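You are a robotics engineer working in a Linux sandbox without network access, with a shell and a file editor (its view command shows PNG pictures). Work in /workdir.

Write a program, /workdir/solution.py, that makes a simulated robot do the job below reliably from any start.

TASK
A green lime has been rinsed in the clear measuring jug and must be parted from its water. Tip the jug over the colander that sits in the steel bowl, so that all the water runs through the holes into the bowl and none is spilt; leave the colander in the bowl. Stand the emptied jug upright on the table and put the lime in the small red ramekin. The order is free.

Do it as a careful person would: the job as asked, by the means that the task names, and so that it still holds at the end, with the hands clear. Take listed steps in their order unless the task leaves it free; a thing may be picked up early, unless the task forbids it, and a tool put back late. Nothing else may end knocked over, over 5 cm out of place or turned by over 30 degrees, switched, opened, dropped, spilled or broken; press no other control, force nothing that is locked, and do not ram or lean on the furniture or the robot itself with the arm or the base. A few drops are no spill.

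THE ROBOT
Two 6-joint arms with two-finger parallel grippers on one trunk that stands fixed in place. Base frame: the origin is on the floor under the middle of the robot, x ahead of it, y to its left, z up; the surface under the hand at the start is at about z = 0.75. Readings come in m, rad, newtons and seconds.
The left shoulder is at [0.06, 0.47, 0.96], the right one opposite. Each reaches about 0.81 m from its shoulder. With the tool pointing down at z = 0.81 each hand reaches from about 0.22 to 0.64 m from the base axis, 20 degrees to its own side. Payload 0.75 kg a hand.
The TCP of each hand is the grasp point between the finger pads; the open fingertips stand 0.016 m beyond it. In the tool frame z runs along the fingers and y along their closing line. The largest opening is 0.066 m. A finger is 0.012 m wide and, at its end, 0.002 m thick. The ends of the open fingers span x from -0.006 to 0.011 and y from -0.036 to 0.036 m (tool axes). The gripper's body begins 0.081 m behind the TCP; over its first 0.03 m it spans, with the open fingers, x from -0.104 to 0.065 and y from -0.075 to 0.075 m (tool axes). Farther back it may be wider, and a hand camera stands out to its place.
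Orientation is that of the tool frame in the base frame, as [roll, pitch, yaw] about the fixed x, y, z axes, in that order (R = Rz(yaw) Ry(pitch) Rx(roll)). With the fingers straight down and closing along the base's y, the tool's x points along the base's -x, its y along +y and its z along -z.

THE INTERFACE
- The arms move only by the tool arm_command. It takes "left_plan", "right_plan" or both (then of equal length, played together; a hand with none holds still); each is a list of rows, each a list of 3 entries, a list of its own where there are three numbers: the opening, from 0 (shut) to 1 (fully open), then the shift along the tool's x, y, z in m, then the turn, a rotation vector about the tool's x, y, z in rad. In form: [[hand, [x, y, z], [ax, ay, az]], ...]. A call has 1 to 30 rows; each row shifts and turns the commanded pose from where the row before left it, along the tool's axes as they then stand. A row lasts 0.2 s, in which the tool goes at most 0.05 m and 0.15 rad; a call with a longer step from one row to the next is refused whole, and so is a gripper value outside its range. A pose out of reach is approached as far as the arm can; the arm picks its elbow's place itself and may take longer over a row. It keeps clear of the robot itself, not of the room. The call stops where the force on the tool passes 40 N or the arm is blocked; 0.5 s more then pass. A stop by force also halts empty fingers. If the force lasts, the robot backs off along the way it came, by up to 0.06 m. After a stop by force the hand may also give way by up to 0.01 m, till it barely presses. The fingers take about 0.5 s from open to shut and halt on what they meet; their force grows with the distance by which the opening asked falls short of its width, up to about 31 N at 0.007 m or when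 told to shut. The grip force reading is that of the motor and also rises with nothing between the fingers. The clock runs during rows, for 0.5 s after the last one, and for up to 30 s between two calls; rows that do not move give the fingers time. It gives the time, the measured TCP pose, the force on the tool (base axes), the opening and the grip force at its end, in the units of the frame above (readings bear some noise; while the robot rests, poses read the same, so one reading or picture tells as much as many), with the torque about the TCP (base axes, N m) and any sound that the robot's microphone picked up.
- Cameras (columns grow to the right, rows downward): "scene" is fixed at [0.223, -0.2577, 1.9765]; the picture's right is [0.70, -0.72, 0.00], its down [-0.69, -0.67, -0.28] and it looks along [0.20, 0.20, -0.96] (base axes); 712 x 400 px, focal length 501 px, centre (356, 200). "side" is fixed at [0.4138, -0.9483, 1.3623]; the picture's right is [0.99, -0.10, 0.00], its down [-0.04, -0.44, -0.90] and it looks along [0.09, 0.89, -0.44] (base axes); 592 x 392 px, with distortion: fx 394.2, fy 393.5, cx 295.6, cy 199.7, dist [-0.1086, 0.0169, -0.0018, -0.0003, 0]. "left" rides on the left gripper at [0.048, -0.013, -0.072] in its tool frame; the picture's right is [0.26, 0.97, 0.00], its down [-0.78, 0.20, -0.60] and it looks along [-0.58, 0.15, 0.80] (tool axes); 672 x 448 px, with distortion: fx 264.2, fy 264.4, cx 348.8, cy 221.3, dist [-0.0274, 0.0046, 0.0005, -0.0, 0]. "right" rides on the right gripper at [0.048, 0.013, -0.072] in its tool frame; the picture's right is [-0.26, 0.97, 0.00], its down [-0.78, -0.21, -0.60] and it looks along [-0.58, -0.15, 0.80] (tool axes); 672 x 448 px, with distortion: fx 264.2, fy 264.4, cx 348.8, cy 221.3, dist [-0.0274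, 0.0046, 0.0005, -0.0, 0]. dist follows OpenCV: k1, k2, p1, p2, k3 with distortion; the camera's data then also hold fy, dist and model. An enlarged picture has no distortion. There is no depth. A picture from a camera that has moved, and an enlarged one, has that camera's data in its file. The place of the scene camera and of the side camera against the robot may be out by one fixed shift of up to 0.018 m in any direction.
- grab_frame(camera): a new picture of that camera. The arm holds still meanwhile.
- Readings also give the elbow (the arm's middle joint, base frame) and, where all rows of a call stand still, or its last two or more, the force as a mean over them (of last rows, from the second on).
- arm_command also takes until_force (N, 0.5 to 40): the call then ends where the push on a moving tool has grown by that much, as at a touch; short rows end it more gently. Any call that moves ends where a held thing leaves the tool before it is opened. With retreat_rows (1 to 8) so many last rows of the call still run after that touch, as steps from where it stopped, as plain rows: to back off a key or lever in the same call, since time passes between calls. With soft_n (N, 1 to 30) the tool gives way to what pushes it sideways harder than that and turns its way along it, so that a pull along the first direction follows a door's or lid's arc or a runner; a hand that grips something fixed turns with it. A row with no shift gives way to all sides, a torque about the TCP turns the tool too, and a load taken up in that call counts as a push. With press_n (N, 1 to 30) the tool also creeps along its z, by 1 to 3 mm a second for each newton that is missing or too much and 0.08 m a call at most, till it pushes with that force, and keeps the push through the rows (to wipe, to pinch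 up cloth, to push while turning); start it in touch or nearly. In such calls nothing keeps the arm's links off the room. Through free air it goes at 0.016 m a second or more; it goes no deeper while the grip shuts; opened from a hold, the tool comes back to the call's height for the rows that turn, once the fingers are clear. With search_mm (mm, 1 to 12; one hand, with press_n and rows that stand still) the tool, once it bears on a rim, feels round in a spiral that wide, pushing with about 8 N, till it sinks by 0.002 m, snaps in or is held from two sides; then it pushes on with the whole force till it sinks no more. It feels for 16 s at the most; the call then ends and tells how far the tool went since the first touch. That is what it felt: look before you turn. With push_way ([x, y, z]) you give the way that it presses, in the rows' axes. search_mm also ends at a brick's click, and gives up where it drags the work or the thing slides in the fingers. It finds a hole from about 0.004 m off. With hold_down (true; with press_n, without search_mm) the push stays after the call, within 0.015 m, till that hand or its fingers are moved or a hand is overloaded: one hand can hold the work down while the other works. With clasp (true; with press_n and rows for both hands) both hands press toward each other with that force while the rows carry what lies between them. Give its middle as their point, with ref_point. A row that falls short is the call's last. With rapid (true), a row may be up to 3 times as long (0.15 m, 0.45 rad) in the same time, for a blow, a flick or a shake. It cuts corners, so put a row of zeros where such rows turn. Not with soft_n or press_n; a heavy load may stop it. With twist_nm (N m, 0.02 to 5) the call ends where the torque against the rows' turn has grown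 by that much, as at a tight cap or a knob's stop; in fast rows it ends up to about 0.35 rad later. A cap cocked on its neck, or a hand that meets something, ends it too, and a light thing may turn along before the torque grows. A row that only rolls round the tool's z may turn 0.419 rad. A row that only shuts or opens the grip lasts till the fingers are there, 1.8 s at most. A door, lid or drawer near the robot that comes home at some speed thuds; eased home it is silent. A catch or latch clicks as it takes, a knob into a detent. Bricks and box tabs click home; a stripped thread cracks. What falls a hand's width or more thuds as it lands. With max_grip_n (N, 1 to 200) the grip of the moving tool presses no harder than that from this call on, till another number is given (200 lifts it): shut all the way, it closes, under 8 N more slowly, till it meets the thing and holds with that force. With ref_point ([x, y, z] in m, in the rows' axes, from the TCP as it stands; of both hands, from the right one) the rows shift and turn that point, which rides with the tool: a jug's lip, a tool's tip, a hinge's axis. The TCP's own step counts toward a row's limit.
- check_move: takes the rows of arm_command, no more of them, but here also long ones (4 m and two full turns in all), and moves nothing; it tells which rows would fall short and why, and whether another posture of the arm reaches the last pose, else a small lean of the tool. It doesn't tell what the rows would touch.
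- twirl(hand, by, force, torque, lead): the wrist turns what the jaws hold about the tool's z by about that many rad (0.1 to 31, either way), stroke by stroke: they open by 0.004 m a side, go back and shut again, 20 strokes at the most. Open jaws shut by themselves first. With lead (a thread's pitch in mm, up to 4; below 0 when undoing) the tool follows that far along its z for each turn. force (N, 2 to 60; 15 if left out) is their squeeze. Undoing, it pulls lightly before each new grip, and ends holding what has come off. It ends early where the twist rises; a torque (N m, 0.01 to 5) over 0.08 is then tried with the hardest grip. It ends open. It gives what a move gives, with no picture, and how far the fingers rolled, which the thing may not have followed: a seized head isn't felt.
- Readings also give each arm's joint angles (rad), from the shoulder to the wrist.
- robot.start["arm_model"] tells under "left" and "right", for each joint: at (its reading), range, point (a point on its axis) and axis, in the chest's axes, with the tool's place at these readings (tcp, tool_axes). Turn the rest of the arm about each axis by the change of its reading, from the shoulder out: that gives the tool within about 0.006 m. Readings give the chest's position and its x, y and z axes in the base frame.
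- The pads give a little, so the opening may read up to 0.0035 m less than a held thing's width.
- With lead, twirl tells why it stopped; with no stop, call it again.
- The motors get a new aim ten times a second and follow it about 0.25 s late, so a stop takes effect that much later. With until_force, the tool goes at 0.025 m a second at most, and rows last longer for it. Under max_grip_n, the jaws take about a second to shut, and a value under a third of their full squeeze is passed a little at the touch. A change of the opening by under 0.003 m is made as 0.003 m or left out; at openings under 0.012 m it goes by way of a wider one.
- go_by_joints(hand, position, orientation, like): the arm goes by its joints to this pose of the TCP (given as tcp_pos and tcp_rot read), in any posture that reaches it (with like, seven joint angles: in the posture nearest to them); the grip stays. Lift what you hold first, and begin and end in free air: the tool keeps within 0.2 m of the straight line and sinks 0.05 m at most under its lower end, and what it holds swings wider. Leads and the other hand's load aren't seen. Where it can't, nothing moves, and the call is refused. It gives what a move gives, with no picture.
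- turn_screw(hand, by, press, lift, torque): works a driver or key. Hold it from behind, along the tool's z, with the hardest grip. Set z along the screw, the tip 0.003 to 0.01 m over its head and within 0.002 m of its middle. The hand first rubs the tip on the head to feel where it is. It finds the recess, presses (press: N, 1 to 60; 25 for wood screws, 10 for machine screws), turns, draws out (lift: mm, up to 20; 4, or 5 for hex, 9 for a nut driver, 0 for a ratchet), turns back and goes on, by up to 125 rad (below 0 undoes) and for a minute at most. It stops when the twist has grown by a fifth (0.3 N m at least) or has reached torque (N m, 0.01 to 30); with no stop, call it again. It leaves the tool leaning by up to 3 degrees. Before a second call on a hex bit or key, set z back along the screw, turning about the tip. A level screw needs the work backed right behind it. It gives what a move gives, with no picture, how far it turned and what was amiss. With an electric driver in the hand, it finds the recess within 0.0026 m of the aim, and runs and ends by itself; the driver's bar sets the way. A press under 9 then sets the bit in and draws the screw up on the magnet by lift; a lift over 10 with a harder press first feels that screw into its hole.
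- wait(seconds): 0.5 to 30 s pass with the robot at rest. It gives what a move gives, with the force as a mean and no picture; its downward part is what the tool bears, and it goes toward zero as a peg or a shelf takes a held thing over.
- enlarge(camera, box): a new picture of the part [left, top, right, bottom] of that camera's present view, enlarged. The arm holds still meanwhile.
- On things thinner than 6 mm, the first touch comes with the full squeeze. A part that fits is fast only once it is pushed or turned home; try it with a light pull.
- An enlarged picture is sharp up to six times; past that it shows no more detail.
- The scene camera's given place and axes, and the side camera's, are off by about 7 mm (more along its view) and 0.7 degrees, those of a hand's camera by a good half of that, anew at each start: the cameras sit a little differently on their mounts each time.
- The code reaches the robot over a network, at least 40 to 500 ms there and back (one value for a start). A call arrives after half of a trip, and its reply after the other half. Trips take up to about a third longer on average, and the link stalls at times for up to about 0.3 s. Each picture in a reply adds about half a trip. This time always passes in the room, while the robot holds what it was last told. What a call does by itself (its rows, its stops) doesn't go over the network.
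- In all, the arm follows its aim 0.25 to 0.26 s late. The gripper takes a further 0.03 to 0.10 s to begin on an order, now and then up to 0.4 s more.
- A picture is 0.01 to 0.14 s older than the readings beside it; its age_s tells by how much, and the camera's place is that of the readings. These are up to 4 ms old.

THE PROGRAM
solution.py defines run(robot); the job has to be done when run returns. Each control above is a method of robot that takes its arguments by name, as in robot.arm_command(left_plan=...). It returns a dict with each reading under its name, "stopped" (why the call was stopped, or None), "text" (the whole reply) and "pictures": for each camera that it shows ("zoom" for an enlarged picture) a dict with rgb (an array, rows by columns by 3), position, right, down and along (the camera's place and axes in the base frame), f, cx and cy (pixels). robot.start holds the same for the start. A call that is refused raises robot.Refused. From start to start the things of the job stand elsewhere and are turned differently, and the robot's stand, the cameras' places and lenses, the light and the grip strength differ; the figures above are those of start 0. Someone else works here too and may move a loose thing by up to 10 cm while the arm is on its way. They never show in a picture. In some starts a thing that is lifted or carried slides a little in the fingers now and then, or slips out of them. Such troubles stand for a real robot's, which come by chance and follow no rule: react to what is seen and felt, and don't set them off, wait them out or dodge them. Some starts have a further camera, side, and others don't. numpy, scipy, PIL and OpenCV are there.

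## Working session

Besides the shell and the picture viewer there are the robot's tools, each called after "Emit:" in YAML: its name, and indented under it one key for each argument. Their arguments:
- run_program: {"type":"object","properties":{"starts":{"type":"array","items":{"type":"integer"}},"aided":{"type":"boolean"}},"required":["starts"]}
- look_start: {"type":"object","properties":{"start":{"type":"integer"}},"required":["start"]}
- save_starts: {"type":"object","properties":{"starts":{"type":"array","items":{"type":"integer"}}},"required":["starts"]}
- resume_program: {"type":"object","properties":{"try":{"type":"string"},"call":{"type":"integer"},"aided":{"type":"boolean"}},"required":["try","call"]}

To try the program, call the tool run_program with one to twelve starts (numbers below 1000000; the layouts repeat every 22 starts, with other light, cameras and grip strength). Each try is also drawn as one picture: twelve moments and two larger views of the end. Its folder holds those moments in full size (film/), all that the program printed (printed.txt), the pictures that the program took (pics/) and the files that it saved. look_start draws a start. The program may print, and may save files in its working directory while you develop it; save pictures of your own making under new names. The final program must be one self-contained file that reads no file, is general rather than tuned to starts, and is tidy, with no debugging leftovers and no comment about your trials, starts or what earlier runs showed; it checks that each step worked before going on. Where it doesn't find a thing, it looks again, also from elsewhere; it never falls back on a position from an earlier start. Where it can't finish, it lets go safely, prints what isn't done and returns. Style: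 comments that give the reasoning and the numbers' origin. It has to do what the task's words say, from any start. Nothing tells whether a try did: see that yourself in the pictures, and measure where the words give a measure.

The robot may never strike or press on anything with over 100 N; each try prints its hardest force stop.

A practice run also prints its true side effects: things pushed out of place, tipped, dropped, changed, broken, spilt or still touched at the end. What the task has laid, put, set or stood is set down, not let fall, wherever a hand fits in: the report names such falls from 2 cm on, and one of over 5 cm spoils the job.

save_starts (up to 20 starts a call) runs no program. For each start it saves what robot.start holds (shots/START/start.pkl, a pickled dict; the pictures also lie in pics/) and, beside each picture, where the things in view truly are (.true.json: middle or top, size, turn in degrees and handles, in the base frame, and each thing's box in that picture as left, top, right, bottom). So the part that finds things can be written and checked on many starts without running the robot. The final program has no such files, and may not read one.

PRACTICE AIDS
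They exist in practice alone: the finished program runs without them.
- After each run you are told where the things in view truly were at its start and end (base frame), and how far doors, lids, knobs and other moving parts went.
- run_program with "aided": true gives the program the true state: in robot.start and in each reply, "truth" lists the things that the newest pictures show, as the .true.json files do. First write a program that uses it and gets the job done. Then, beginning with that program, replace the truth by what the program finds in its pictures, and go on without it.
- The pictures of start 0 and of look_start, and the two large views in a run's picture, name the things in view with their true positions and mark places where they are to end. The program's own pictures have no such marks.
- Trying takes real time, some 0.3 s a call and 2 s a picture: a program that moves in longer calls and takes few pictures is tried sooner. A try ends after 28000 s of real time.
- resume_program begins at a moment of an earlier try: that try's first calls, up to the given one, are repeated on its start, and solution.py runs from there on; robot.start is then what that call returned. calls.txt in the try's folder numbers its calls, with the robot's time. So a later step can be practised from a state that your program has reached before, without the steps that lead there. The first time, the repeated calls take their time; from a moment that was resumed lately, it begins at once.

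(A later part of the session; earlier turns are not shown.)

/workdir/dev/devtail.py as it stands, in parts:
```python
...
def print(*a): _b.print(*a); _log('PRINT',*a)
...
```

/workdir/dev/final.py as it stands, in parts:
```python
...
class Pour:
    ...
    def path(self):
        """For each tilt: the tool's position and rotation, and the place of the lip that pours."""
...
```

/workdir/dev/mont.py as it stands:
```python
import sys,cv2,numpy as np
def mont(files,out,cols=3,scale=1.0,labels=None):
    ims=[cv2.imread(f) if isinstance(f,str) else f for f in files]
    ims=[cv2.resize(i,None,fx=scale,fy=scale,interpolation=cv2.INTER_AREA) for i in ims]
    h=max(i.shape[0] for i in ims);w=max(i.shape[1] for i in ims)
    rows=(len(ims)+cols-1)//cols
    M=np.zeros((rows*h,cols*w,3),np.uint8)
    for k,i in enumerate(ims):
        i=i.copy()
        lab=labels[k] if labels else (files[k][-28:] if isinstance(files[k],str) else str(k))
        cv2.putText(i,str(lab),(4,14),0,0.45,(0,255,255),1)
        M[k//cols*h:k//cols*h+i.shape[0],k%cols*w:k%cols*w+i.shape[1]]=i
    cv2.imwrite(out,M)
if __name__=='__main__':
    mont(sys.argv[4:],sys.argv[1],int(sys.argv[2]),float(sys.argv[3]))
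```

Emit:
run_program:
  starts: [132,133,134,135,136,137,138,139,140,141,142,143]

```text
start 132: the program ran to its end; ended at 156 s after 100 calls; force stops 0; side effects: none; picture: runs/030_start132/film.png
truly, at the start (base frame, m): measuring jug middle [0.38, -0.178, 0.822], turned 90.0 degrees; steel mixing bowl middle [0.42, 0.087, 0.812], turned 90.0 degrees; lime middle [0.38, -0.193, 0.777], turned 90.0 degrees; ramekin middle [0.467, 0.321, 0.773], turned -117.0 degrees; colander middle [0.42, 0.087, 0.824], turned 90.0 degrees
truly, at the end (base frame, m): measuring jug middle [0.376, -0.178, 0.822], turned 90.0 degrees; steel mixing bowl middle [0.42, 0.087, 0.812], turned 90.0 degrees; lime middle [0.462, 0.312, 0.78], turned 35.0 degrees; ramekin middle [0.463, 0.323, 0.773], turned -118.0 degrees
Done.

start 133: the program ran to its end; ended at 154 s after 101 calls; force stops 0; side effects: none; picture: runs/030_start133/film.png
truly, at the start (base frame, m): measuring jug middle [0.38, -0.183, 0.822], turned 90.0 degrees; steel mixing bowl middle [0.42, 0.082, 0.812], turned 90.0 degrees; side table top top [0.52, 0.03, 0.75], turned 90.0 degrees; lime middle [0.38, -0.198, 0.777], turned 90.0 degrees; ramekin middle [0.245, 0.368, 0.773], turned 94.0 degrees; colander middle [0.42, 0.082, 0.824], turned 90.0 degrees
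truly, at the end (base frame, m): measuring jug middle [0.387, -0.179, 0.822], turned 93.0 degrees; steel mixing bowl middle [0.42, 0.082, 0.812], turned 90.0 degrees; side table top top [0.52, 0.03, 0.75], turned 90.0 degrees; lime middle [0.244, 0.371, 0.779], turned 133.0 degrees; ramekin middle [0.245, 0.37, 0.773], turned 93.0 degrees
Done.

start 134: the program ran to its end; ended at 157 s after 100 calls; force stops 0; side effects: none; picture: runs/030_start134/film.png
truly, at the start (base frame, m): measuring jug middle [0.384, -0.235, 0.822], turned 90.0 degrees; steel mixing bowl middle [0.424, 0.03, 0.812], turned 90.0 degrees; side table top top [0.47, 0.03, 0.75], turned 90.0 degrees; lime middle [0.384, -0.25, 0.777], turned 90.0 degrees; ramekin middle [0.324, 0.422, 0.773], turned 104.0 degrees; colander middle [0.424, 0.03, 0.824], turned 90.0 degrees
truly, at the end (base frame, m): measuring jug middle [0.383, -0.225, 0.822], turned 98.0 degrees; steel mixing bowl middle [0.424, 0.029, 0.812], turned 90.0 degrees; side table top top [0.47, 0.03, 0.75], turned 90.0 degrees; lime middle [0.319, 0.427, 0.781], turned 6.0 degrees; ramekin middle [0.325, 0.424, 0.773], turned 106.0 degrees
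Done.

start 135: the program ran to its end; ended at 122 s after 102 calls; force stops 2, the hardest at 40 N; side effects: none; picture: runs/030_start135/film.png
truly, at the start (base frame, m): measuring jug middle [0.38, -0.327, 0.822], turned 90.0 degrees; steel mixing bowl middle [0.42, -0.062, 0.812], turned 90.0 degrees; side table top top [0.52, 0.03, 0.75], turned 90.0 degrees; lime middle [0.38, -0.342, 0.777], turned 90.0 degrees; ramekin middle [0.345, 0.181, 0.773], turned -146.0 degrees; colander middle [0.42, -0.062, 0.824], turned 90.0 degrees
truly, at the end (base frame, m): measuring jug middle [0.402, -0.334, 0.822], turned 73.0 degrees; steel mixing bowl middle [0.42, -0.062, 0.812], turned 90.0 degrees; side table top top [0.52, 0.03, 0.75], turned 90.0 degrees; lime middle [0.335, 0.184, 0.781], turned 65.0 degrees; ramekin middle [0.344, 0.177, 0.773], turned -147.0 degrees
Done.

start 136: the program ran to its end; ended at 164 s after 99 calls; force stops 0; side effects: none; picture: runs/030_start136/film.png
truly, at the start (base frame, m): measuring jug middle [0.38, -0.189, 0.822], turned 90.0 degrees; steel mixing bowl middle [0.42, 0.076, 0.812], turned 90.0 degrees; side table top top [0.52, -0.02, 0.75], turned 90.0 degrees; lime middle [0.38, -0.204, 0.777], turned 90.0 degrees; ramekin middle [0.428, 0.294, 0.773], turned 171.0 degrees; colander middle [0.42, 0.076, 0.824], turned 90.0 degrees
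truly, at the end (base frame, m): measuring jug middle [0.396, -0.166, 0.822], turned 103.0 degrees; steel mixing bowl middle [0.42, 0.076, 0.812], turned 90.0 degrees; side table top top [0.52, -0.02, 0.75], turned 90.0 degrees; lime middle [0.428, 0.287, 0.781], turned 144.0 degrees; ramekin middle [0.425, 0.292, 0.773], turned 170.0 degrees
Done.

start 137: the program ran to its end; ended at 129 s after 99 calls; force stops 0; side effects: none; picture: runs/030_start137/film.png
truly, at the start (base frame, m): measuring jug middle [0.467, -0.235, 0.822], turned 90.0 degrees; steel mixing bowl middle [0.507, 0.03, 0.812], turned 90.0 degrees; side table top top [0.47, 0.03, 0.75], turned 90.0 degrees; lime middle [0.467, -0.25, 0.777], turned 90.0 degrees; ramekin middle [0.473, 0.385, 0.773], turned 25.0 degrees; colander middle [0.507, 0.03, 0.824], turned 90.0 degrees
truly, at the end (base frame, m): measuring jug middle [0.464, -0.226, 0.822], turned 97.0 degrees; steel mixing bowl middle [0.507, 0.03, 0.812], turned 90.0 degrees; side table top top [0.47, 0.03, 0.75], turned 90.0 degrees; lime middle [0.466, 0.386, 0.781], turned -3.0 degrees; ramekin middle [0.473, 0.385, 0.773], turned 25.0 degrees
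Done.

start 138: the program ran to its end; ended at 139 s after 100 calls; force stops 0; side effects: none; picture: runs/030_start138/film.png
truly, at the start (base frame, m): measuring jug middle [0.482, -0.185, 0.822], turned 90.0 degrees; steel mixing bowl middle [0.522, 0.08, 0.812], turned 90.0 degrees; side table top top [0.47, 0.08, 0.75], turned 90.0 degrees; lime middle [0.482, -0.2, 0.777], turned 90.0 degrees; ramekin middle [0.47, 0.429, 0.773], turned -99.0 degrees; colander middle [0.522, 0.08, 0.824], turned 90.0 degrees
truly, at the end (base frame, m): measuring jug middle [0.481, -0.173, 0.822], turned 99.0 degrees; steel mixing bowl middle [0.521, 0.08, 0.812], turned 91.0 degrees; side table top top [0.47, 0.08, 0.75], turned 90.0 degrees; lime middle [0.463, 0.428, 0.781], turned -1.0 degrees; ramekin middle [0.47, 0.426, 0.773], turned -99.0 degrees
Done.

start 139: the program ran to its end; ended at 137 s after 100 calls; force stops 0; side effects: none; picture: runs/030_start139/film.png
truly, at the start (base frame, m): measuring jug middle [0.38, -0.11, 0.822], turned 90.0 degrees; steel mixing bowl middle [0.42, 0.155, 0.812], turned 90.0 degrees; side table top top [0.52, 0.03, 0.75], turned 90.0 degrees; lime middle [0.38, -0.125, 0.777], turned 90.0 degrees; ramekin middle [0.481, 0.408, 0.773], turned -165.0 degrees; colander middle [0.42, 0.155, 0.824], turned 90.0 degrees
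truly, at the end (base frame, m): measuring jug middle [0.38, -0.08, 0.822], turned 106.0 degrees; steel mixing bowl middle [0.42, 0.155, 0.812], turned 90.0 degrees; side table top top [0.52, 0.03, 0.75], turned 90.0 degrees; lime middle [0.478, 0.412, 0.781], turned -169.0 degrees; ramekin middle [0.481, 0.408, 0.773], turned -165.0 degrees
Done.

start 140: the program ran to its end; ended at 146 s after 99 calls; force stops 0; side effects: none; picture: runs/030_start140/film.png
truly, at the start (base frame, m): measuring jug middle [0.43, -0.252, 0.822], turned 90.0 degrees; steel mixing bowl middle [0.47, 0.013, 0.812], turned 90.0 degrees; lime middle [0.43, -0.267, 0.777], turned 90.0 degrees; ramekin middle [0.315, 0.249, 0.773], turned -92.0 degrees; colander middle [0.47, 0.013, 0.824], turned 90.0 degrees
truly, at the end (base frame, m): measuring jug middle [0.446, -0.24, 0.822], turned 87.0 degrees; steel mixing bowl middle [0.471, 0.011, 0.812], turned 90.0 degrees; side table top top [0.57, 0.08, 0.75], turned 90.0 degrees; lime middle [0.315, 0.254, 0.783], turned 133.0 degrees; ramekin middle [0.316, 0.251, 0.773], turned -93.0 degrees
Done.

start 141: the program ran to its end; ended at 142 s after 101 calls; force stops 0; side effects: none; picture: runs/030_start141/film.png
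truly, at the start (base frame, m): measuring jug middle [0.38, -0.116, 0.822], turned 90.0 degrees; steel mixing bowl middle [0.42, 0.149, 0.812], turned 90.0 degrees; side table top top [0.52, 0.03, 0.75], turned 90.0 degrees; lime middle [0.38, -0.131, 0.777], turned 90.0 degrees; ramekin middle [0.437, 0.379, 0.773], turned 24.0 degrees; colander middle [0.42, 0.149, 0.824], turned 90.0 degrees
truly, at the end (base frame, m): measuring jug middle [0.382, -0.104, 0.822], turned 85.0 degrees; steel mixing bowl middle [0.42, 0.149, 0.812], turned 90.0 degrees; side table top top [0.52, 0.03, 0.75], turned 90.0 degrees; lime middle [0.436, 0.38, 0.78], turned 125.0 degrees; ramekin middle [0.437, 0.379, 0.773], turned 24.0 degrees
Done.

start 142: the program ran to its end; ended at 145 s after 100 calls; force stops 0; side effects: none; picture: runs/030_start142/film.png
truly, at the start (base frame, m): measuring jug middle [0.431, -0.285, 0.822], turned 90.0 degrees; steel mixing bowl middle [0.471, -0.02, 0.812], turned 90.0 degrees; side table top top [0.67, -0.02, 0.75], turned 90.0 degrees; lime middle [0.431, -0.3, 0.777], turned 90.0 degrees; ramekin middle [0.491, 0.294, 0.773], turned -54.0 degrees; colander middle [0.471, -0.02, 0.824], turned 90.0 degrees
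truly, at the end (base frame, m): measuring jug middle [0.432, -0.261, 0.822], turned 111.0 degrees; steel mixing bowl middle [0.471, -0.02, 0.812], turned 90.0 degrees; side table top top [0.67, -0.02, 0.75], turned 90.0 degrees; lime middle [0.49, 0.297, 0.782], turned -9.0 degrees; ramekin middle [0.491, 0.294, 0.773], turned -54.0 degrees
Done.

start 143: the program ran to its end; ended at 133 s after 104 calls; force stops 0; side effects: none; picture: runs/030_start143/film.png
truly, at the start (base frame, m): measuring jug middle [0.541, -0.185, 0.822], turned 90.0 degrees; steel mixing bowl middle [0.581, 0.08, 0.812], turned 90.0 degrees; side table top top [0.52, 0.08, 0.75], turned 90.0 degrees; lime middle [0.541, -0.2, 0.777], turned 90.0 degrees; ramekin middle [0.606, 0.326, 0.773], turned 148.0 degrees
truly, at the end (base frame, m): measuring jug middle [0.545, -0.201, 0.822], turned 72.0 degrees; steel mixing bowl middle [0.581, 0.08, 0.812], turned 90.0 degrees; side table top top [0.52, 0.08, 0.75], turned 90.0 degrees; lime middle [0.598, 0.326, 0.781], turned -35.0 degrees; ramekin middle [0.605, 0.327, 0.773], turned 147.0 degrees
Done.
```

```bash
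cd /workdir; grep -n -i -v -E "^[0-9]+ [0-9.]+ s (arm_command|grab_frame|enlarge|wait)$" runs/030_start135/calls.txt; echo ---; paste <(cut -c1-60 runs/030_start135/calls.txt) <(cut -c1-60 runs/028_start113/calls.txt) | sed -n 1,105p; ls runs/030_start135/pics | grep png | tr '\n' ' '; cat runs/030_start135/pics/$(ls runs/030_start135/pics | grep right.json | sed -n 6p)
```

```text
---
1 1.5 s arm_command	1 6.3 s arm_command
2 4.5 s arm_command	2 9.5 s arm_command
3 4.5 s grab_frame	3 9.6 s grab_frame
4 4.8 s enlarge	4 9.9 s enlarge
5 4.9 s grab_frame	5 10.2 s grab_frame
6 5.5 s enlarge	6 10.8 s enlarge
7 5.6 s grab_frame	7 11.0 s grab_frame
8 6.2 s enlarge	8 11.5 s enlarge
9 10.2 s arm_command	9 15.7 s arm_command
10 10.3 s grab_frame	10 15.8 s grab_frame
11 12.8 s arm_command	11 19.4 s arm_command
12 12.8 s grab_frame	12 19.6 s grab_frame
13 16.1 s arm_command	13 22.9 s arm_command
14 16.1 s grab_frame	14 23.0 s grab_frame
15 17.6 s arm_command	15 24.7 s arm_command
16 18.7 s arm_command	16 25.8 s arm_command
17 20.1 s arm_command	17 27.3 s arm_command
18 21.9 s arm_command	18 29.1 s arm_command
19 23.2 s arm_command	19 30.3 s arm_command
20 23.3 s grab_frame	20 30.5 s grab_frame
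21 24.5 s arm_command	21 31.8 s arm_command
22 24.5 s grab_frame	22 31.9 s grab_frame
23 25.8 s arm_command	23 33.2 s arm_command
24 25.8 s grab_frame	24 33.4 s grab_frame
25 27.0 s arm_command	25 34.5 s arm_command
26 27.1 s grab_frame	26 35.5 s arm_command
27 28.3 s arm_command	27 36.5 s arm_command
28 28.4 s grab_frame	28 37.6 s arm_command
29 29.6 s arm_command	29 38.6 s arm_command
30 29.6 s grab_frame	30 39.6 s arm_command
31 30.8 s arm_command	31 40.6 s arm_command
32 30.9 s grab_frame	32 42.1 s arm_command
33 32.1 s arm_command	33 43.5 s arm_command
34 32.2 s grab_frame	34 45.5 s arm_command
35 33.4 s arm_command	35 48.5 s arm_command
36 33.4 s grab_frame	36 48.7 s grab_frame
37 37.2 s arm_command	37 49.0 s enlarge
38 37.3 s grab_frame	38 49.2 s grab_frame
39 37.4 s grab_frame	39 49.7 s enlarge
40 37.5 s enlarge	40 49.9 s grab_frame
41 41.6 s arm_command	41 50.4 s enlarge
42 47.3 s arm_command	42 54.5 s arm_command
43 49.9 s wait	43 54.7 s grab_frame
44 55.5 s arm_command	44 58.2 s arm_command
45 58.6 s arm_command	45 58.4 s grab_frame
46 58.7 s grab_frame	46 61.3 s arm_command
47 60.5 s arm_command	47 61.4 s grab_frame
48 61.5 s arm_command	48 63.0 s arm_command
49 62.4 s arm_command	49 64.2 s arm_command
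50 63.4 s arm_command	50 65.7 s arm_command
51 64.3 s arm_command	51 67.5 s arm_command
52 65.3 s arm_command	52 68.7 s arm_command
53 66.3 s arm_command	53 68.8 s grab_frame
54 67.2 s arm_command	54 70.2 s arm_command
55 68.6 s arm_command	55 70.3 s grab_frame
56 69.9 s arm_command	56 71.6 s arm_command
57 71.9 s arm_command	57 71.8 s grab_frame
58 74.8 s arm_command	58 73.1 s arm_command
59 74.8 s grab_frame	59 73.2 s grab_frame
60 75.0 s enlarge	60 74.5 s arm_command
61 75.2 s grab_frame	61 74.6 s grab_frame
62 75.8 s enlarge	62 76.0 s arm_command
63 75.9 s grab_frame	63 76.1 s grab_frame
64 76.3 s enlarge	64 77.4 s arm_command
65 76.5 s grab_frame	65 77.5 s grab_frame
66 76.7 s enlarge	66 78.8 s arm_command
67 76.8 s grab_frame	67 78.9 s grab_frame
68 77.4 s enlarge	68 80.2 s arm_command
69 82.5 s arm_command	69 80.4 s grab_frame
70 82.6 s grab_frame	70 84.5 s arm_command
71 84.8 s arm_command	71 84.6 s grab_frame
72 86.1 s arm_command	72 84.8 s grab_frame
73 86.2 s grab_frame	73 85.0 s enlarge
74 87.8 s arm_command	74 89.1 s arm_command
75 87.8 s grab_frame	75 95.0 s arm_command
76 89.0 s arm_command	76 97.6 s wait
77 90.2 s arm_command	77 103.2 s arm_command
78 92.5 s arm_command	78 105.5 s arm_command
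79 92.6 s grab_frame	79 105.6 s grab_frame
80 94.9 s arm_command	80 107.5 s arm_command
81 96.7 s arm_command	81 108.5 s arm_command
82 97.7 s arm_command	82 109.6 s arm_command
83 103.3 s arm_command	83 110.6 s arm_command
84 103.4 s grab_frame	84 111.7 s arm_command
85 105.4 s arm_command	85 112.7 s arm_command
86 105.5 s grab_frame	86 113.8 s arm_command
87 107.1 s arm_command	87 115.2 s arm_command
88 107.1 s grab_frame	88 116.6 s arm_command
89 108.5 s arm_command	89 118.6 s arm_command
90 109.7 s arm_command	90 121.5 s arm_command
91 111.0 s arm_command	91 121.6 s grab_frame
92 112.0 s arm_command	92 122.0 s enlarge
93 113.1 s arm_command	93 122.2 s grab_frame
94 114.1 s arm_command	94 122.7 s enlarge
95 115.2 s arm_command	95 122.9 s grab_frame
96 116.2 s arm_command	96 123.5 s enlarge
97 118.2 s arm_command	97 123.7 s grab_frame
98 121.1 s arm_command	98 124.0 s enlarge
99 121.2 s grab_frame	99 124.2 s grab_frame
100 121.4 s enlarge	100 124.8 s enlarge
101 121.5 s grab_frame	101 129.8 s arm_command
102 121.9 s enlarge	102 129.9 s grab_frame
	103 133.1 s arm_command
	104 134.5 s arm_command
	105 134.6 s grab_frame
000_left.png 000_right.png 000_scene.png 000_side.png 003_scene.png 004_zoom.png 005_scene.png 006_zoom.png 007_scene.png 008_zoom.png 010_right.png 013_right.png 015_right.png 022_right.png 025_right.png 027_right.png 029_right.png 031_right.png 034_right.png 036_right.png 038_right.png 040_right.png 043_right.png 044_scene.png 045_zoom.png 053_right.png 069_scene.png 070_zoom.png 071_scene.png 072_zoom.png 073_scene.png 074_zoom.png 075_scene.png 076_zoom.png 077_scene.png 078_zoom.png 081_left.png 084_left.png 087_left.png 091_left.png 098_left.png 100_left.png 102_left.png 115_scene.png 116_zoom.png 117_scene.png 118_zoom.png {"position": [0.2836, -0.3676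, 0.944], "right": [-0.6037, 0.7905, 0.1032], "down": [0.4324, 0.216, 0.8755], "along": [0.6697, 0.5731, -0.4723], "f": 264.2, "cx": 348.8, "cy": 221.3, "fy": 264.4, "dist": [-0.0274, 0.0046, 0.0005, -0.0, 0], "model": "radial", "age_s": 0.03}
```

View /workdir/runs/030_start135/film.png

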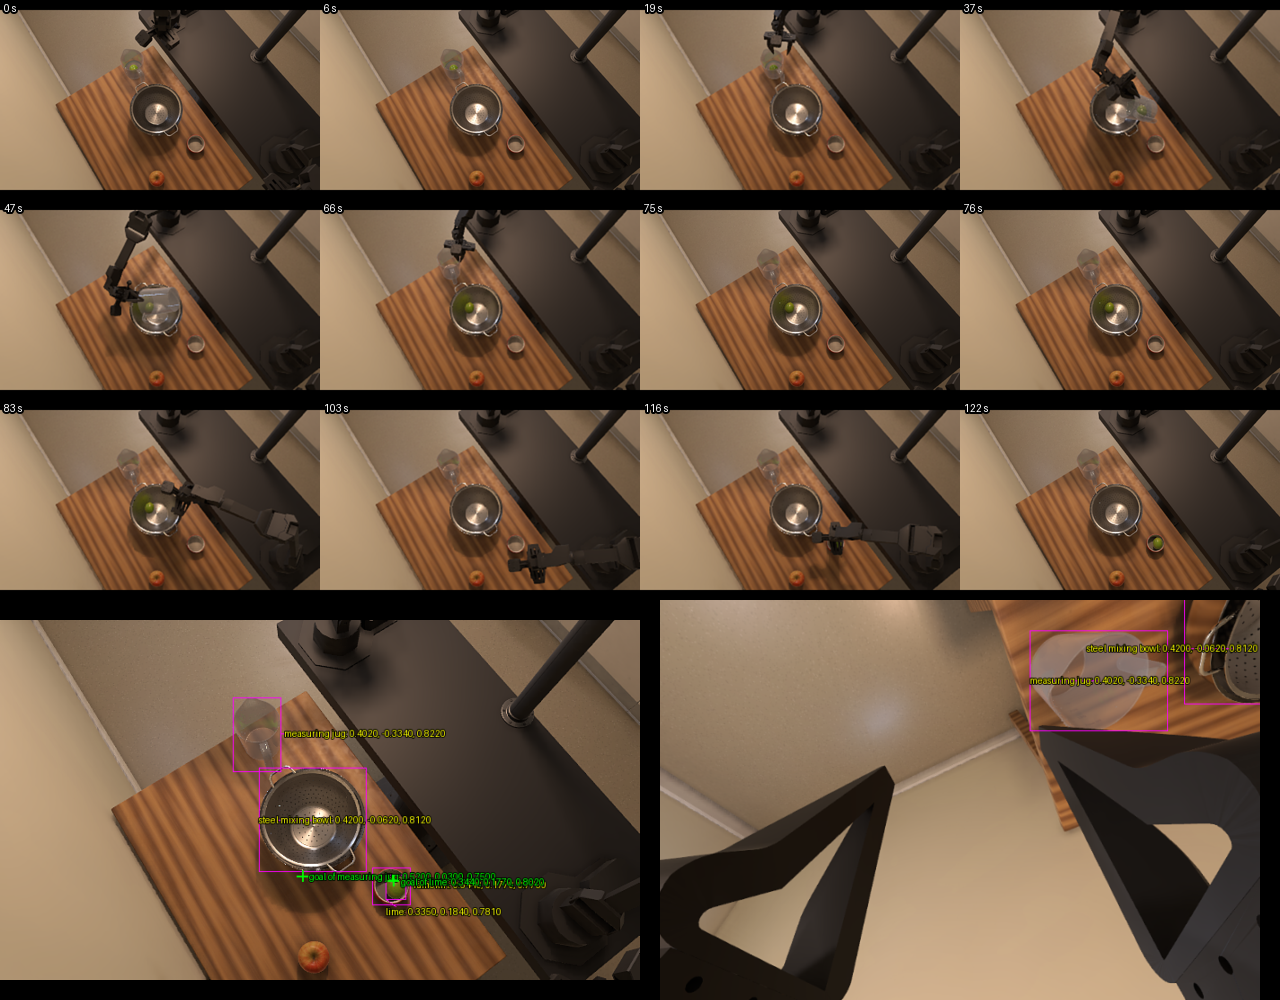

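```bash
cd /workdir; cat dev/devtail.py; python3 - <<'E'
import glob,cv2,sys,json,numpy as np
sys.path.insert(0,'dev')
from mont import mont
ims=[];labs=[]
for d in ['runs/028_start111','runs/029_start123','runs/029_start124','runs/029_start127']:
    zs=sorted(glob.glob(d+'/pics/*_zoom.png'))
    rs=sorted(glob.glob(d+'/pics/*_right.png'))
    print(d,[z[-12:] for z in zs])
    for f in (zs[2],zs[6],rs[-1]):
        ims.append(f);labs.append(f[5:])
mont(ims,'/tmp/tinge.png',3,0.85,labs)
E
```

```text
# ======== development logger (not part of the final program) ========
import builtins as _b, pickle as _pk, sys as _sys, time as _time
np.set_printoptions(precision=4,suppress=True,linewidth=220)
def _log(*a):
    with open('log.txt','a') as f: _b.print(*a,file=f)
def print(*a): _b.print(*a); _log('PRINT',*a)
_T={}; _N=[0]
_init=View.__init__
def _vinit(self,picture):
    _init(self,picture); rgb=picture['rgb']
    if picture.get('dist') is not None:
        rgb=cv2.undistort(rgb,np.array([[picture['f'],0,picture['cx']],[0,picture['fy'],picture['cy']],[0,0,1.]]),np.array(picture['dist'],float))
    self.im=rgb[:,:,::-1].copy(); self.png=cv2.imencode('.jpg',self.im,[cv2.IMWRITE_JPEG_QUALITY,98,cv2.IMWRITE_JPEG_SAMPLING_FACTOR,cv2.IMWRITE_JPEG_SAMPLING_FACTOR_444])[1]; self.no=_N[0]; _N[0]+=1; self.who=[]
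View.__init__=_vinit
_fit=View.fit
_NAMES={'bowl_outline':'steel mixing bowl','ramekin_outline':'ramekin','lime_outline':'lime','jug_outline':'measuring jug','rim_outline':'measuring jug','full_jug_outline':'measuring jug'}
def _callers():
    f=_sys._getframe(2); out=[]
    while f and len(out)<2:
        if f.f_code.co_name not in('measure','go','swing','rise','_follow','<lambda>'): out.append(f.f_code.co_name)
        f=f.f_back
    return '<'.join(out)
def _vfit(self,outline,guess,reach,*a,**k):
    t=_time.process_time(); place,score=_fit(self,outline,guess,reach,*a,**k); n=outline.__name__; err=''
    T=_T.get(_NAMES.get(n))
    if T and abs(place[2])>0.3:
        c=np.array(T['centre'],float)
        if 'jug' in n or 'rim' in n: c=c-0.015*rotation(np.radians(T['yaw'])*Z)@X+0.073*Z
        if 'bowl' in n: c[2]=BOWL_TOP
        if 'ramekin' in n: c[2]+=0.023
        err='err %s'%np.round(1000*(place[:3]-c))
    _log(f'  FIT v{self.no} {_callers()} {n} {place} score {score:.2f} {err} {_time.process_time()-t:.1f}s')
    P=np.hstack([p[0] for p in outline(place[None],self.eye)])[0]
    for u in self.pixels(P): cv2.circle(self.im,(int(u[0]*16),int(u[1]*16)),20,(255,0,255) if score>0.2 else (255,255,0),-1,cv2.LINE_AA,4)
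    cv2.imwrite(f'v{self.no:02d}.jpg',self.im)
    with open('fits.pkl','ab') as f: _pk.dump(dict(no=self.no,who=_callers(),outline=n,guess=np.array(guess,float),reach=reach,a=a,k=k,place=place,score=score,eye=self.eye,axes=self.axes,focal=self.focal,middle=self.middle,visible=cv2.imencode('.png',(self.visible*255).astype(np.uint8))[1],png=self.png,truth=dict(_T)),f)
    return place,score
View.fit=_vfit
_fol=Arm.follow
def _follow(self,way,*a,**k):
    _fol(self,way,*a,**k); r=self.reading; h=self.side; e=self.error()
    _log(f"t={r['t']} {h[0]} {_callers()} p={self.pose()[0]} e={np.round(e[:3]*1000,1)} {np.round(np.degrees(e[3:]),1)} sag={np.round(self.sag[:3]*1000)} D={length(self.wrist(*self.goal)):.3f} F={length(np.array(r[h+'_ft_force'])):.0f} w={self.width()}")
Arm.follow=_follow
_md=Pour.measure_depth
def _mdepth(self):
    d=self.depth; _md(self); T=_T.get('measuring jug'); td=T['centre'][2]+0.073-self.arm.pose()[0][2] if T else 0
    _log(f'  DEPTH v{_N[0]-1} {d:.3f} -> {self.depth:.3f} true {td:.3f} score {_S[0]:.2f} gate {self.gate():.3f}',np.degrees([self.around,self.pitch,self.sweep]))
    cv2.imwrite(f'v{_N[0]-1:02d}.jpg',_S[1])
_S=[0,None]; _sc=View.scores
def _scores(self,*a):
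    r=_sc(self,*a); _S[:]=r.max(),self.im; return r
View.scores=_scores
Pour.measure_depth=_mdepth
_pr=plan_reach
def plan_reach(arm,target,held,gap,obstacles,preference,near=None):
    p,R=_pr(arm,target,held,gap,obstacles,preference,near)
    room=lambda P:min(clearance(arm.above(p,R,h)+P@R.T,*o).min() for o in obstacles for h in(0,0.025,0.05,0.08,0.11))
    _log('  PLAN body %.3f fingers %.3f D %.3f lean %.0f roll %.0f pref %.3f'%(room(hand_points(arm.sign)),room(np.vstack([finger_points(gap,s) for s in(-1,1)])),length(arm.wrist(p,R)),np.degrees(lean(R[None])[0]),np.degrees(arm.joints(p,R)[5]),preference(R[None])[0]))
    return p,R
class _Robot:
    def __init__(s,r): s.r=r; s.start=r.start; s.Refused=r.Refused; _T.update({t['name']:t for t in r.start.get('truth',[])})
    def __getattr__(s,n):
        def call(**k):
            r=getattr(s.r,n)(**k)
            if r.get('truth'):
                _T.update({t['name']:t for t in r['truth']})
                _log('  TRUE',{t['name'][:7]:(t['centre'],t['yaw'],t['tilt']) for t in r['truth'] if t['name'] in('lime','measuring jug','colander','ramekin')})
            if r.get('stopped'): _log('  STOPPED',r['stopped'])
            for _k in r:
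                if 'out of reach' in _k: _log('  SHORT',_k[:5],r[_k])
            if r.get('heard'): _log('  HEARD',r['heard'])
            if n=='arm_command':
                for h in('left','right'):
                    rows=k.get(h+'_plan')
                    if rows and not np.any([x[1] for x in rows]): _log('  GRIP',h,round(rows[0][0]*0.066,4),r[h+'_grip_width'],r[h+'_grip_force'])
            return r
        return call
_run=run
def run(robot): _run(_Robot(robot))
runs/028_start111 ['005_zoom.png', '007_zoom.png', '009_zoom.png', '047_zoom.png', '073_zoom.png', '075_zoom.png', '077_zoom.png', '079_zoom.png', '081_zoom.png', '117_zoom.png', '119_zoom.png']
runs/029_start123 ['005_zoom.png', '007_zoom.png', '009_zoom.png', '047_zoom.png', '073_zoom.png', '075_zoom.png', '077_zoom.png', '079_zoom.png', '081_zoom.png', '117_zoom.png', '119_zoom.png']
runs/029_start124 ['005_zoom.png', '007_zoom.png', '009_zoom.png', '048_zoom.png', '073_zoom.png', '075_zoom.png', '077_zoom.png', '079_zoom.png', '081_zoom.png', '117_zoom.png', '119_zoom.png']
runs/029_start127 ['005_zoom.png', '007_zoom.png', '009_zoom.png', '047_zoom.png', '073_zoom.png', '075_zoom.png', '077_zoom.png', '079_zoom.png', '081_zoom.png', '116_zoom.png', '118_zoom.png']
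```

View /tmp/tinge.png

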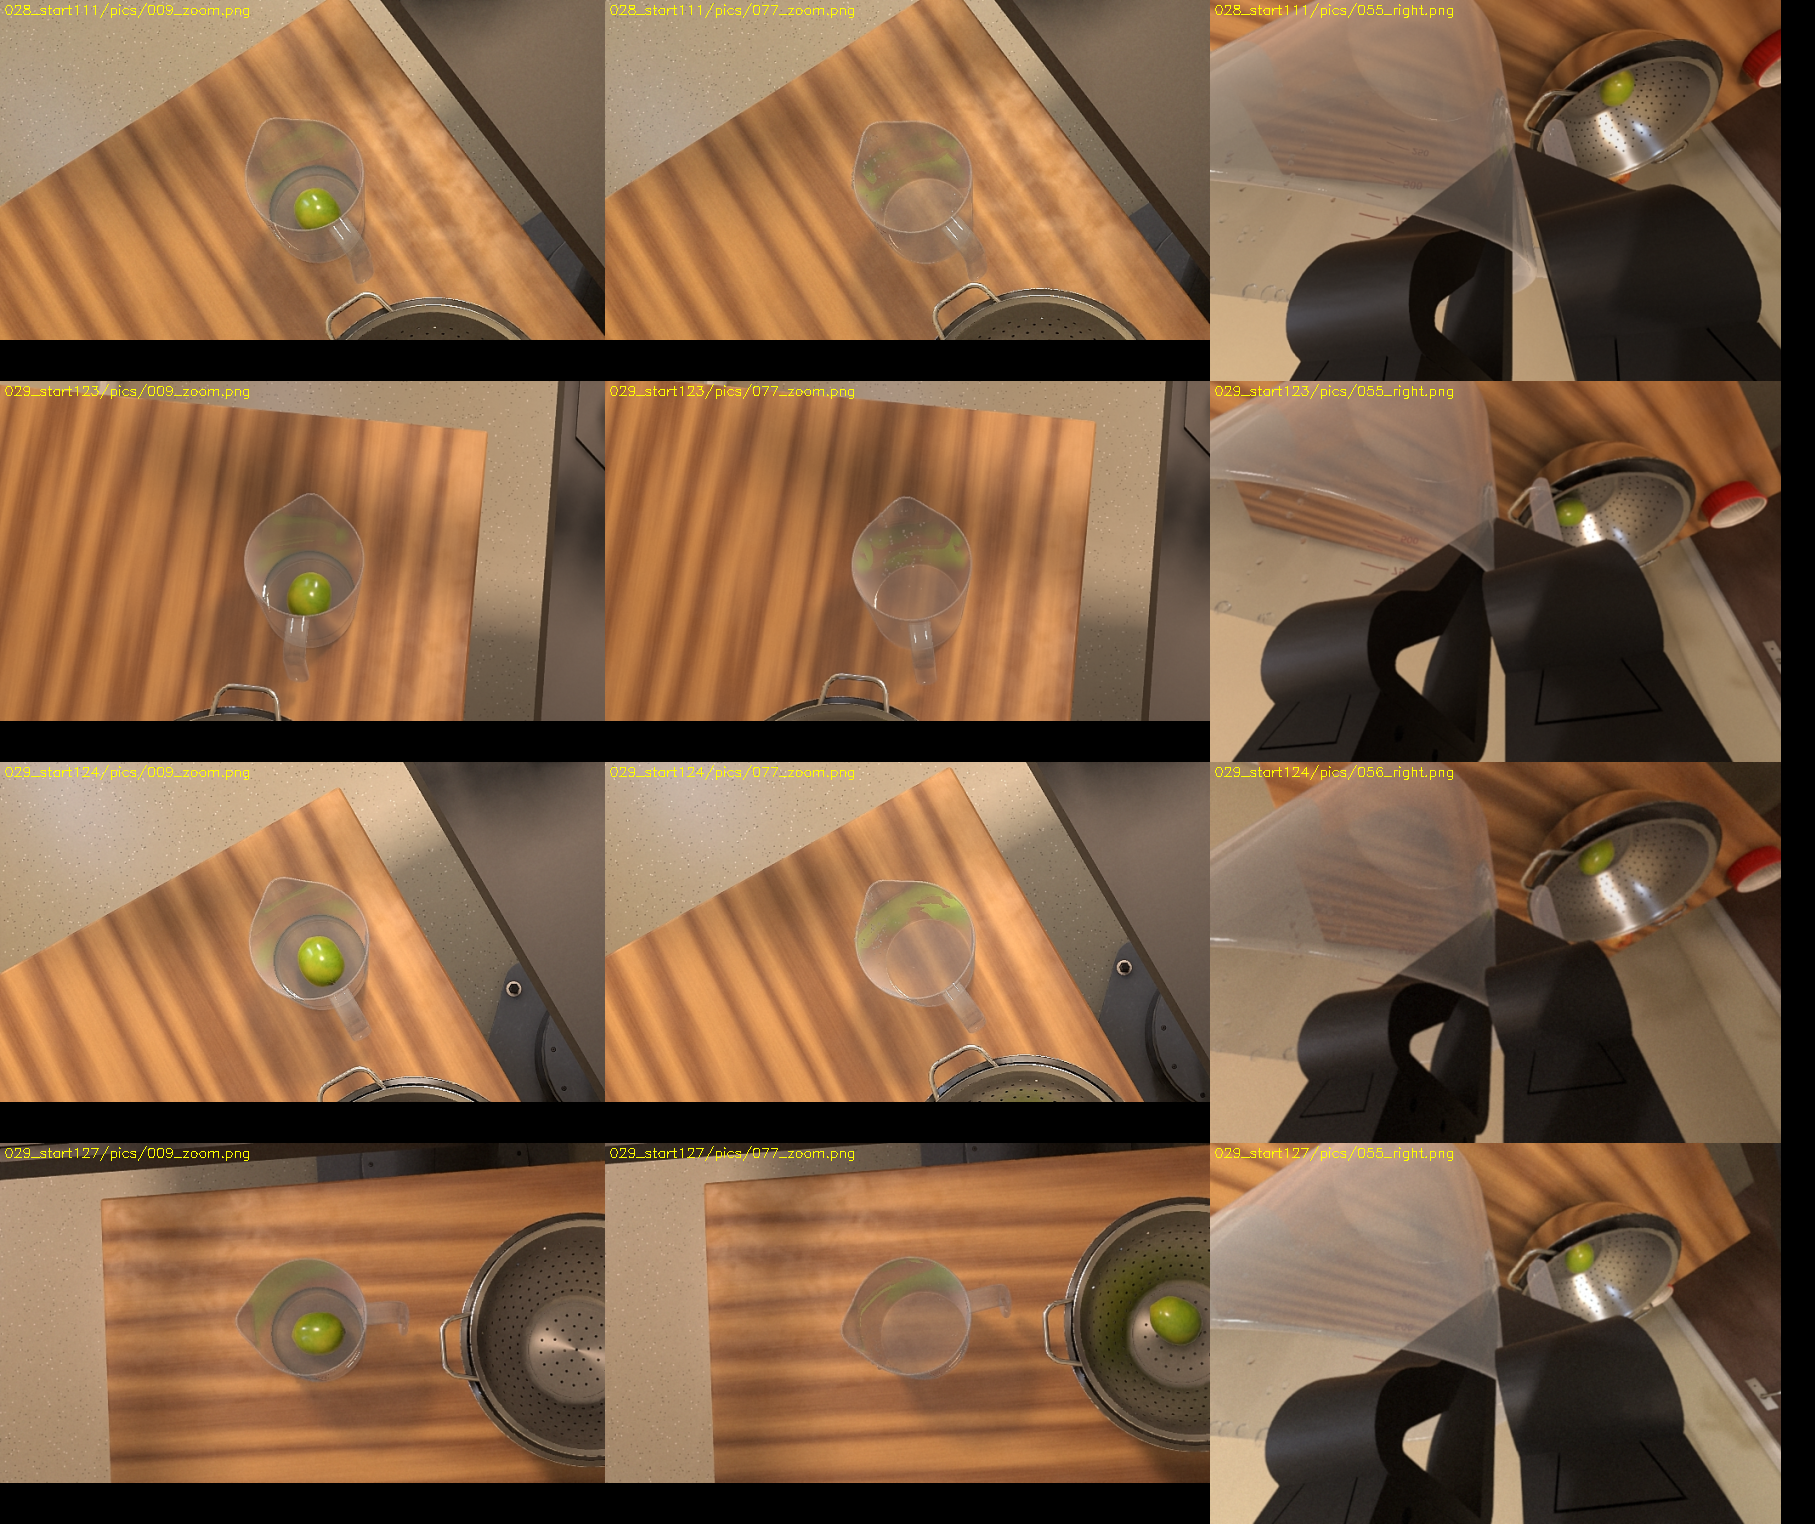

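```bash
cd /workdir; python3 - <<'E'
import glob,cv2,sys,json,numpy as np
sys.path.insert(0,'dev')
from mont import mont
ims=[];labs=[]
for d in sorted(glob.glob('runs/030_*')):
    zs=sorted(glob.glob(d+'/pics/*_zoom.png'))
    for f in (zs[6],zs[-2],zs[-1]):
        ims.append(f);labs.append(f[9:].replace('/pics/',' '))
mont(ims,'/tmp/end30.png',6,0.45,labs)
ims=[];labs=[]
for d in sorted(glob.glob('runs/028_*')+glob.glob('runs/029_*')+glob.glob('runs/030_*')):
    rs=sorted(glob.glob(d+'/pics/*_right.png'))
    for f in (rs[-10],rs[-1]):
        im=cv2.imread(f)[120:380,180:440]
        ims.append(im);labs.append(d[-3:]+' '+f[-13:-10])
mont(ims,'/tmp/slides.png',10,0.72,labs)
mont(['runs/030_start135/pics/%s_left.png'%k for k in ('084','087','091','098')],'/tmp/l135.png',2,0.9)
E
cat runs/030_start135/pics/091_left.json
```

```text
{"position": [0.3748, -0.0552, 0.8567], "right": [0.5093, 0.8114, -0.2867], "down": [0.4558, 0.0284, 0.8896], "along": [0.73, -0.5838, -0.3553], "f": 264.2, "cx": 348.8, "cy": 221.3, "fy": 264.4, "dist": [-0.0274, 0.0046, 0.0005, -0.0, 0], "model": "radial", "age_s": 0.021}
```

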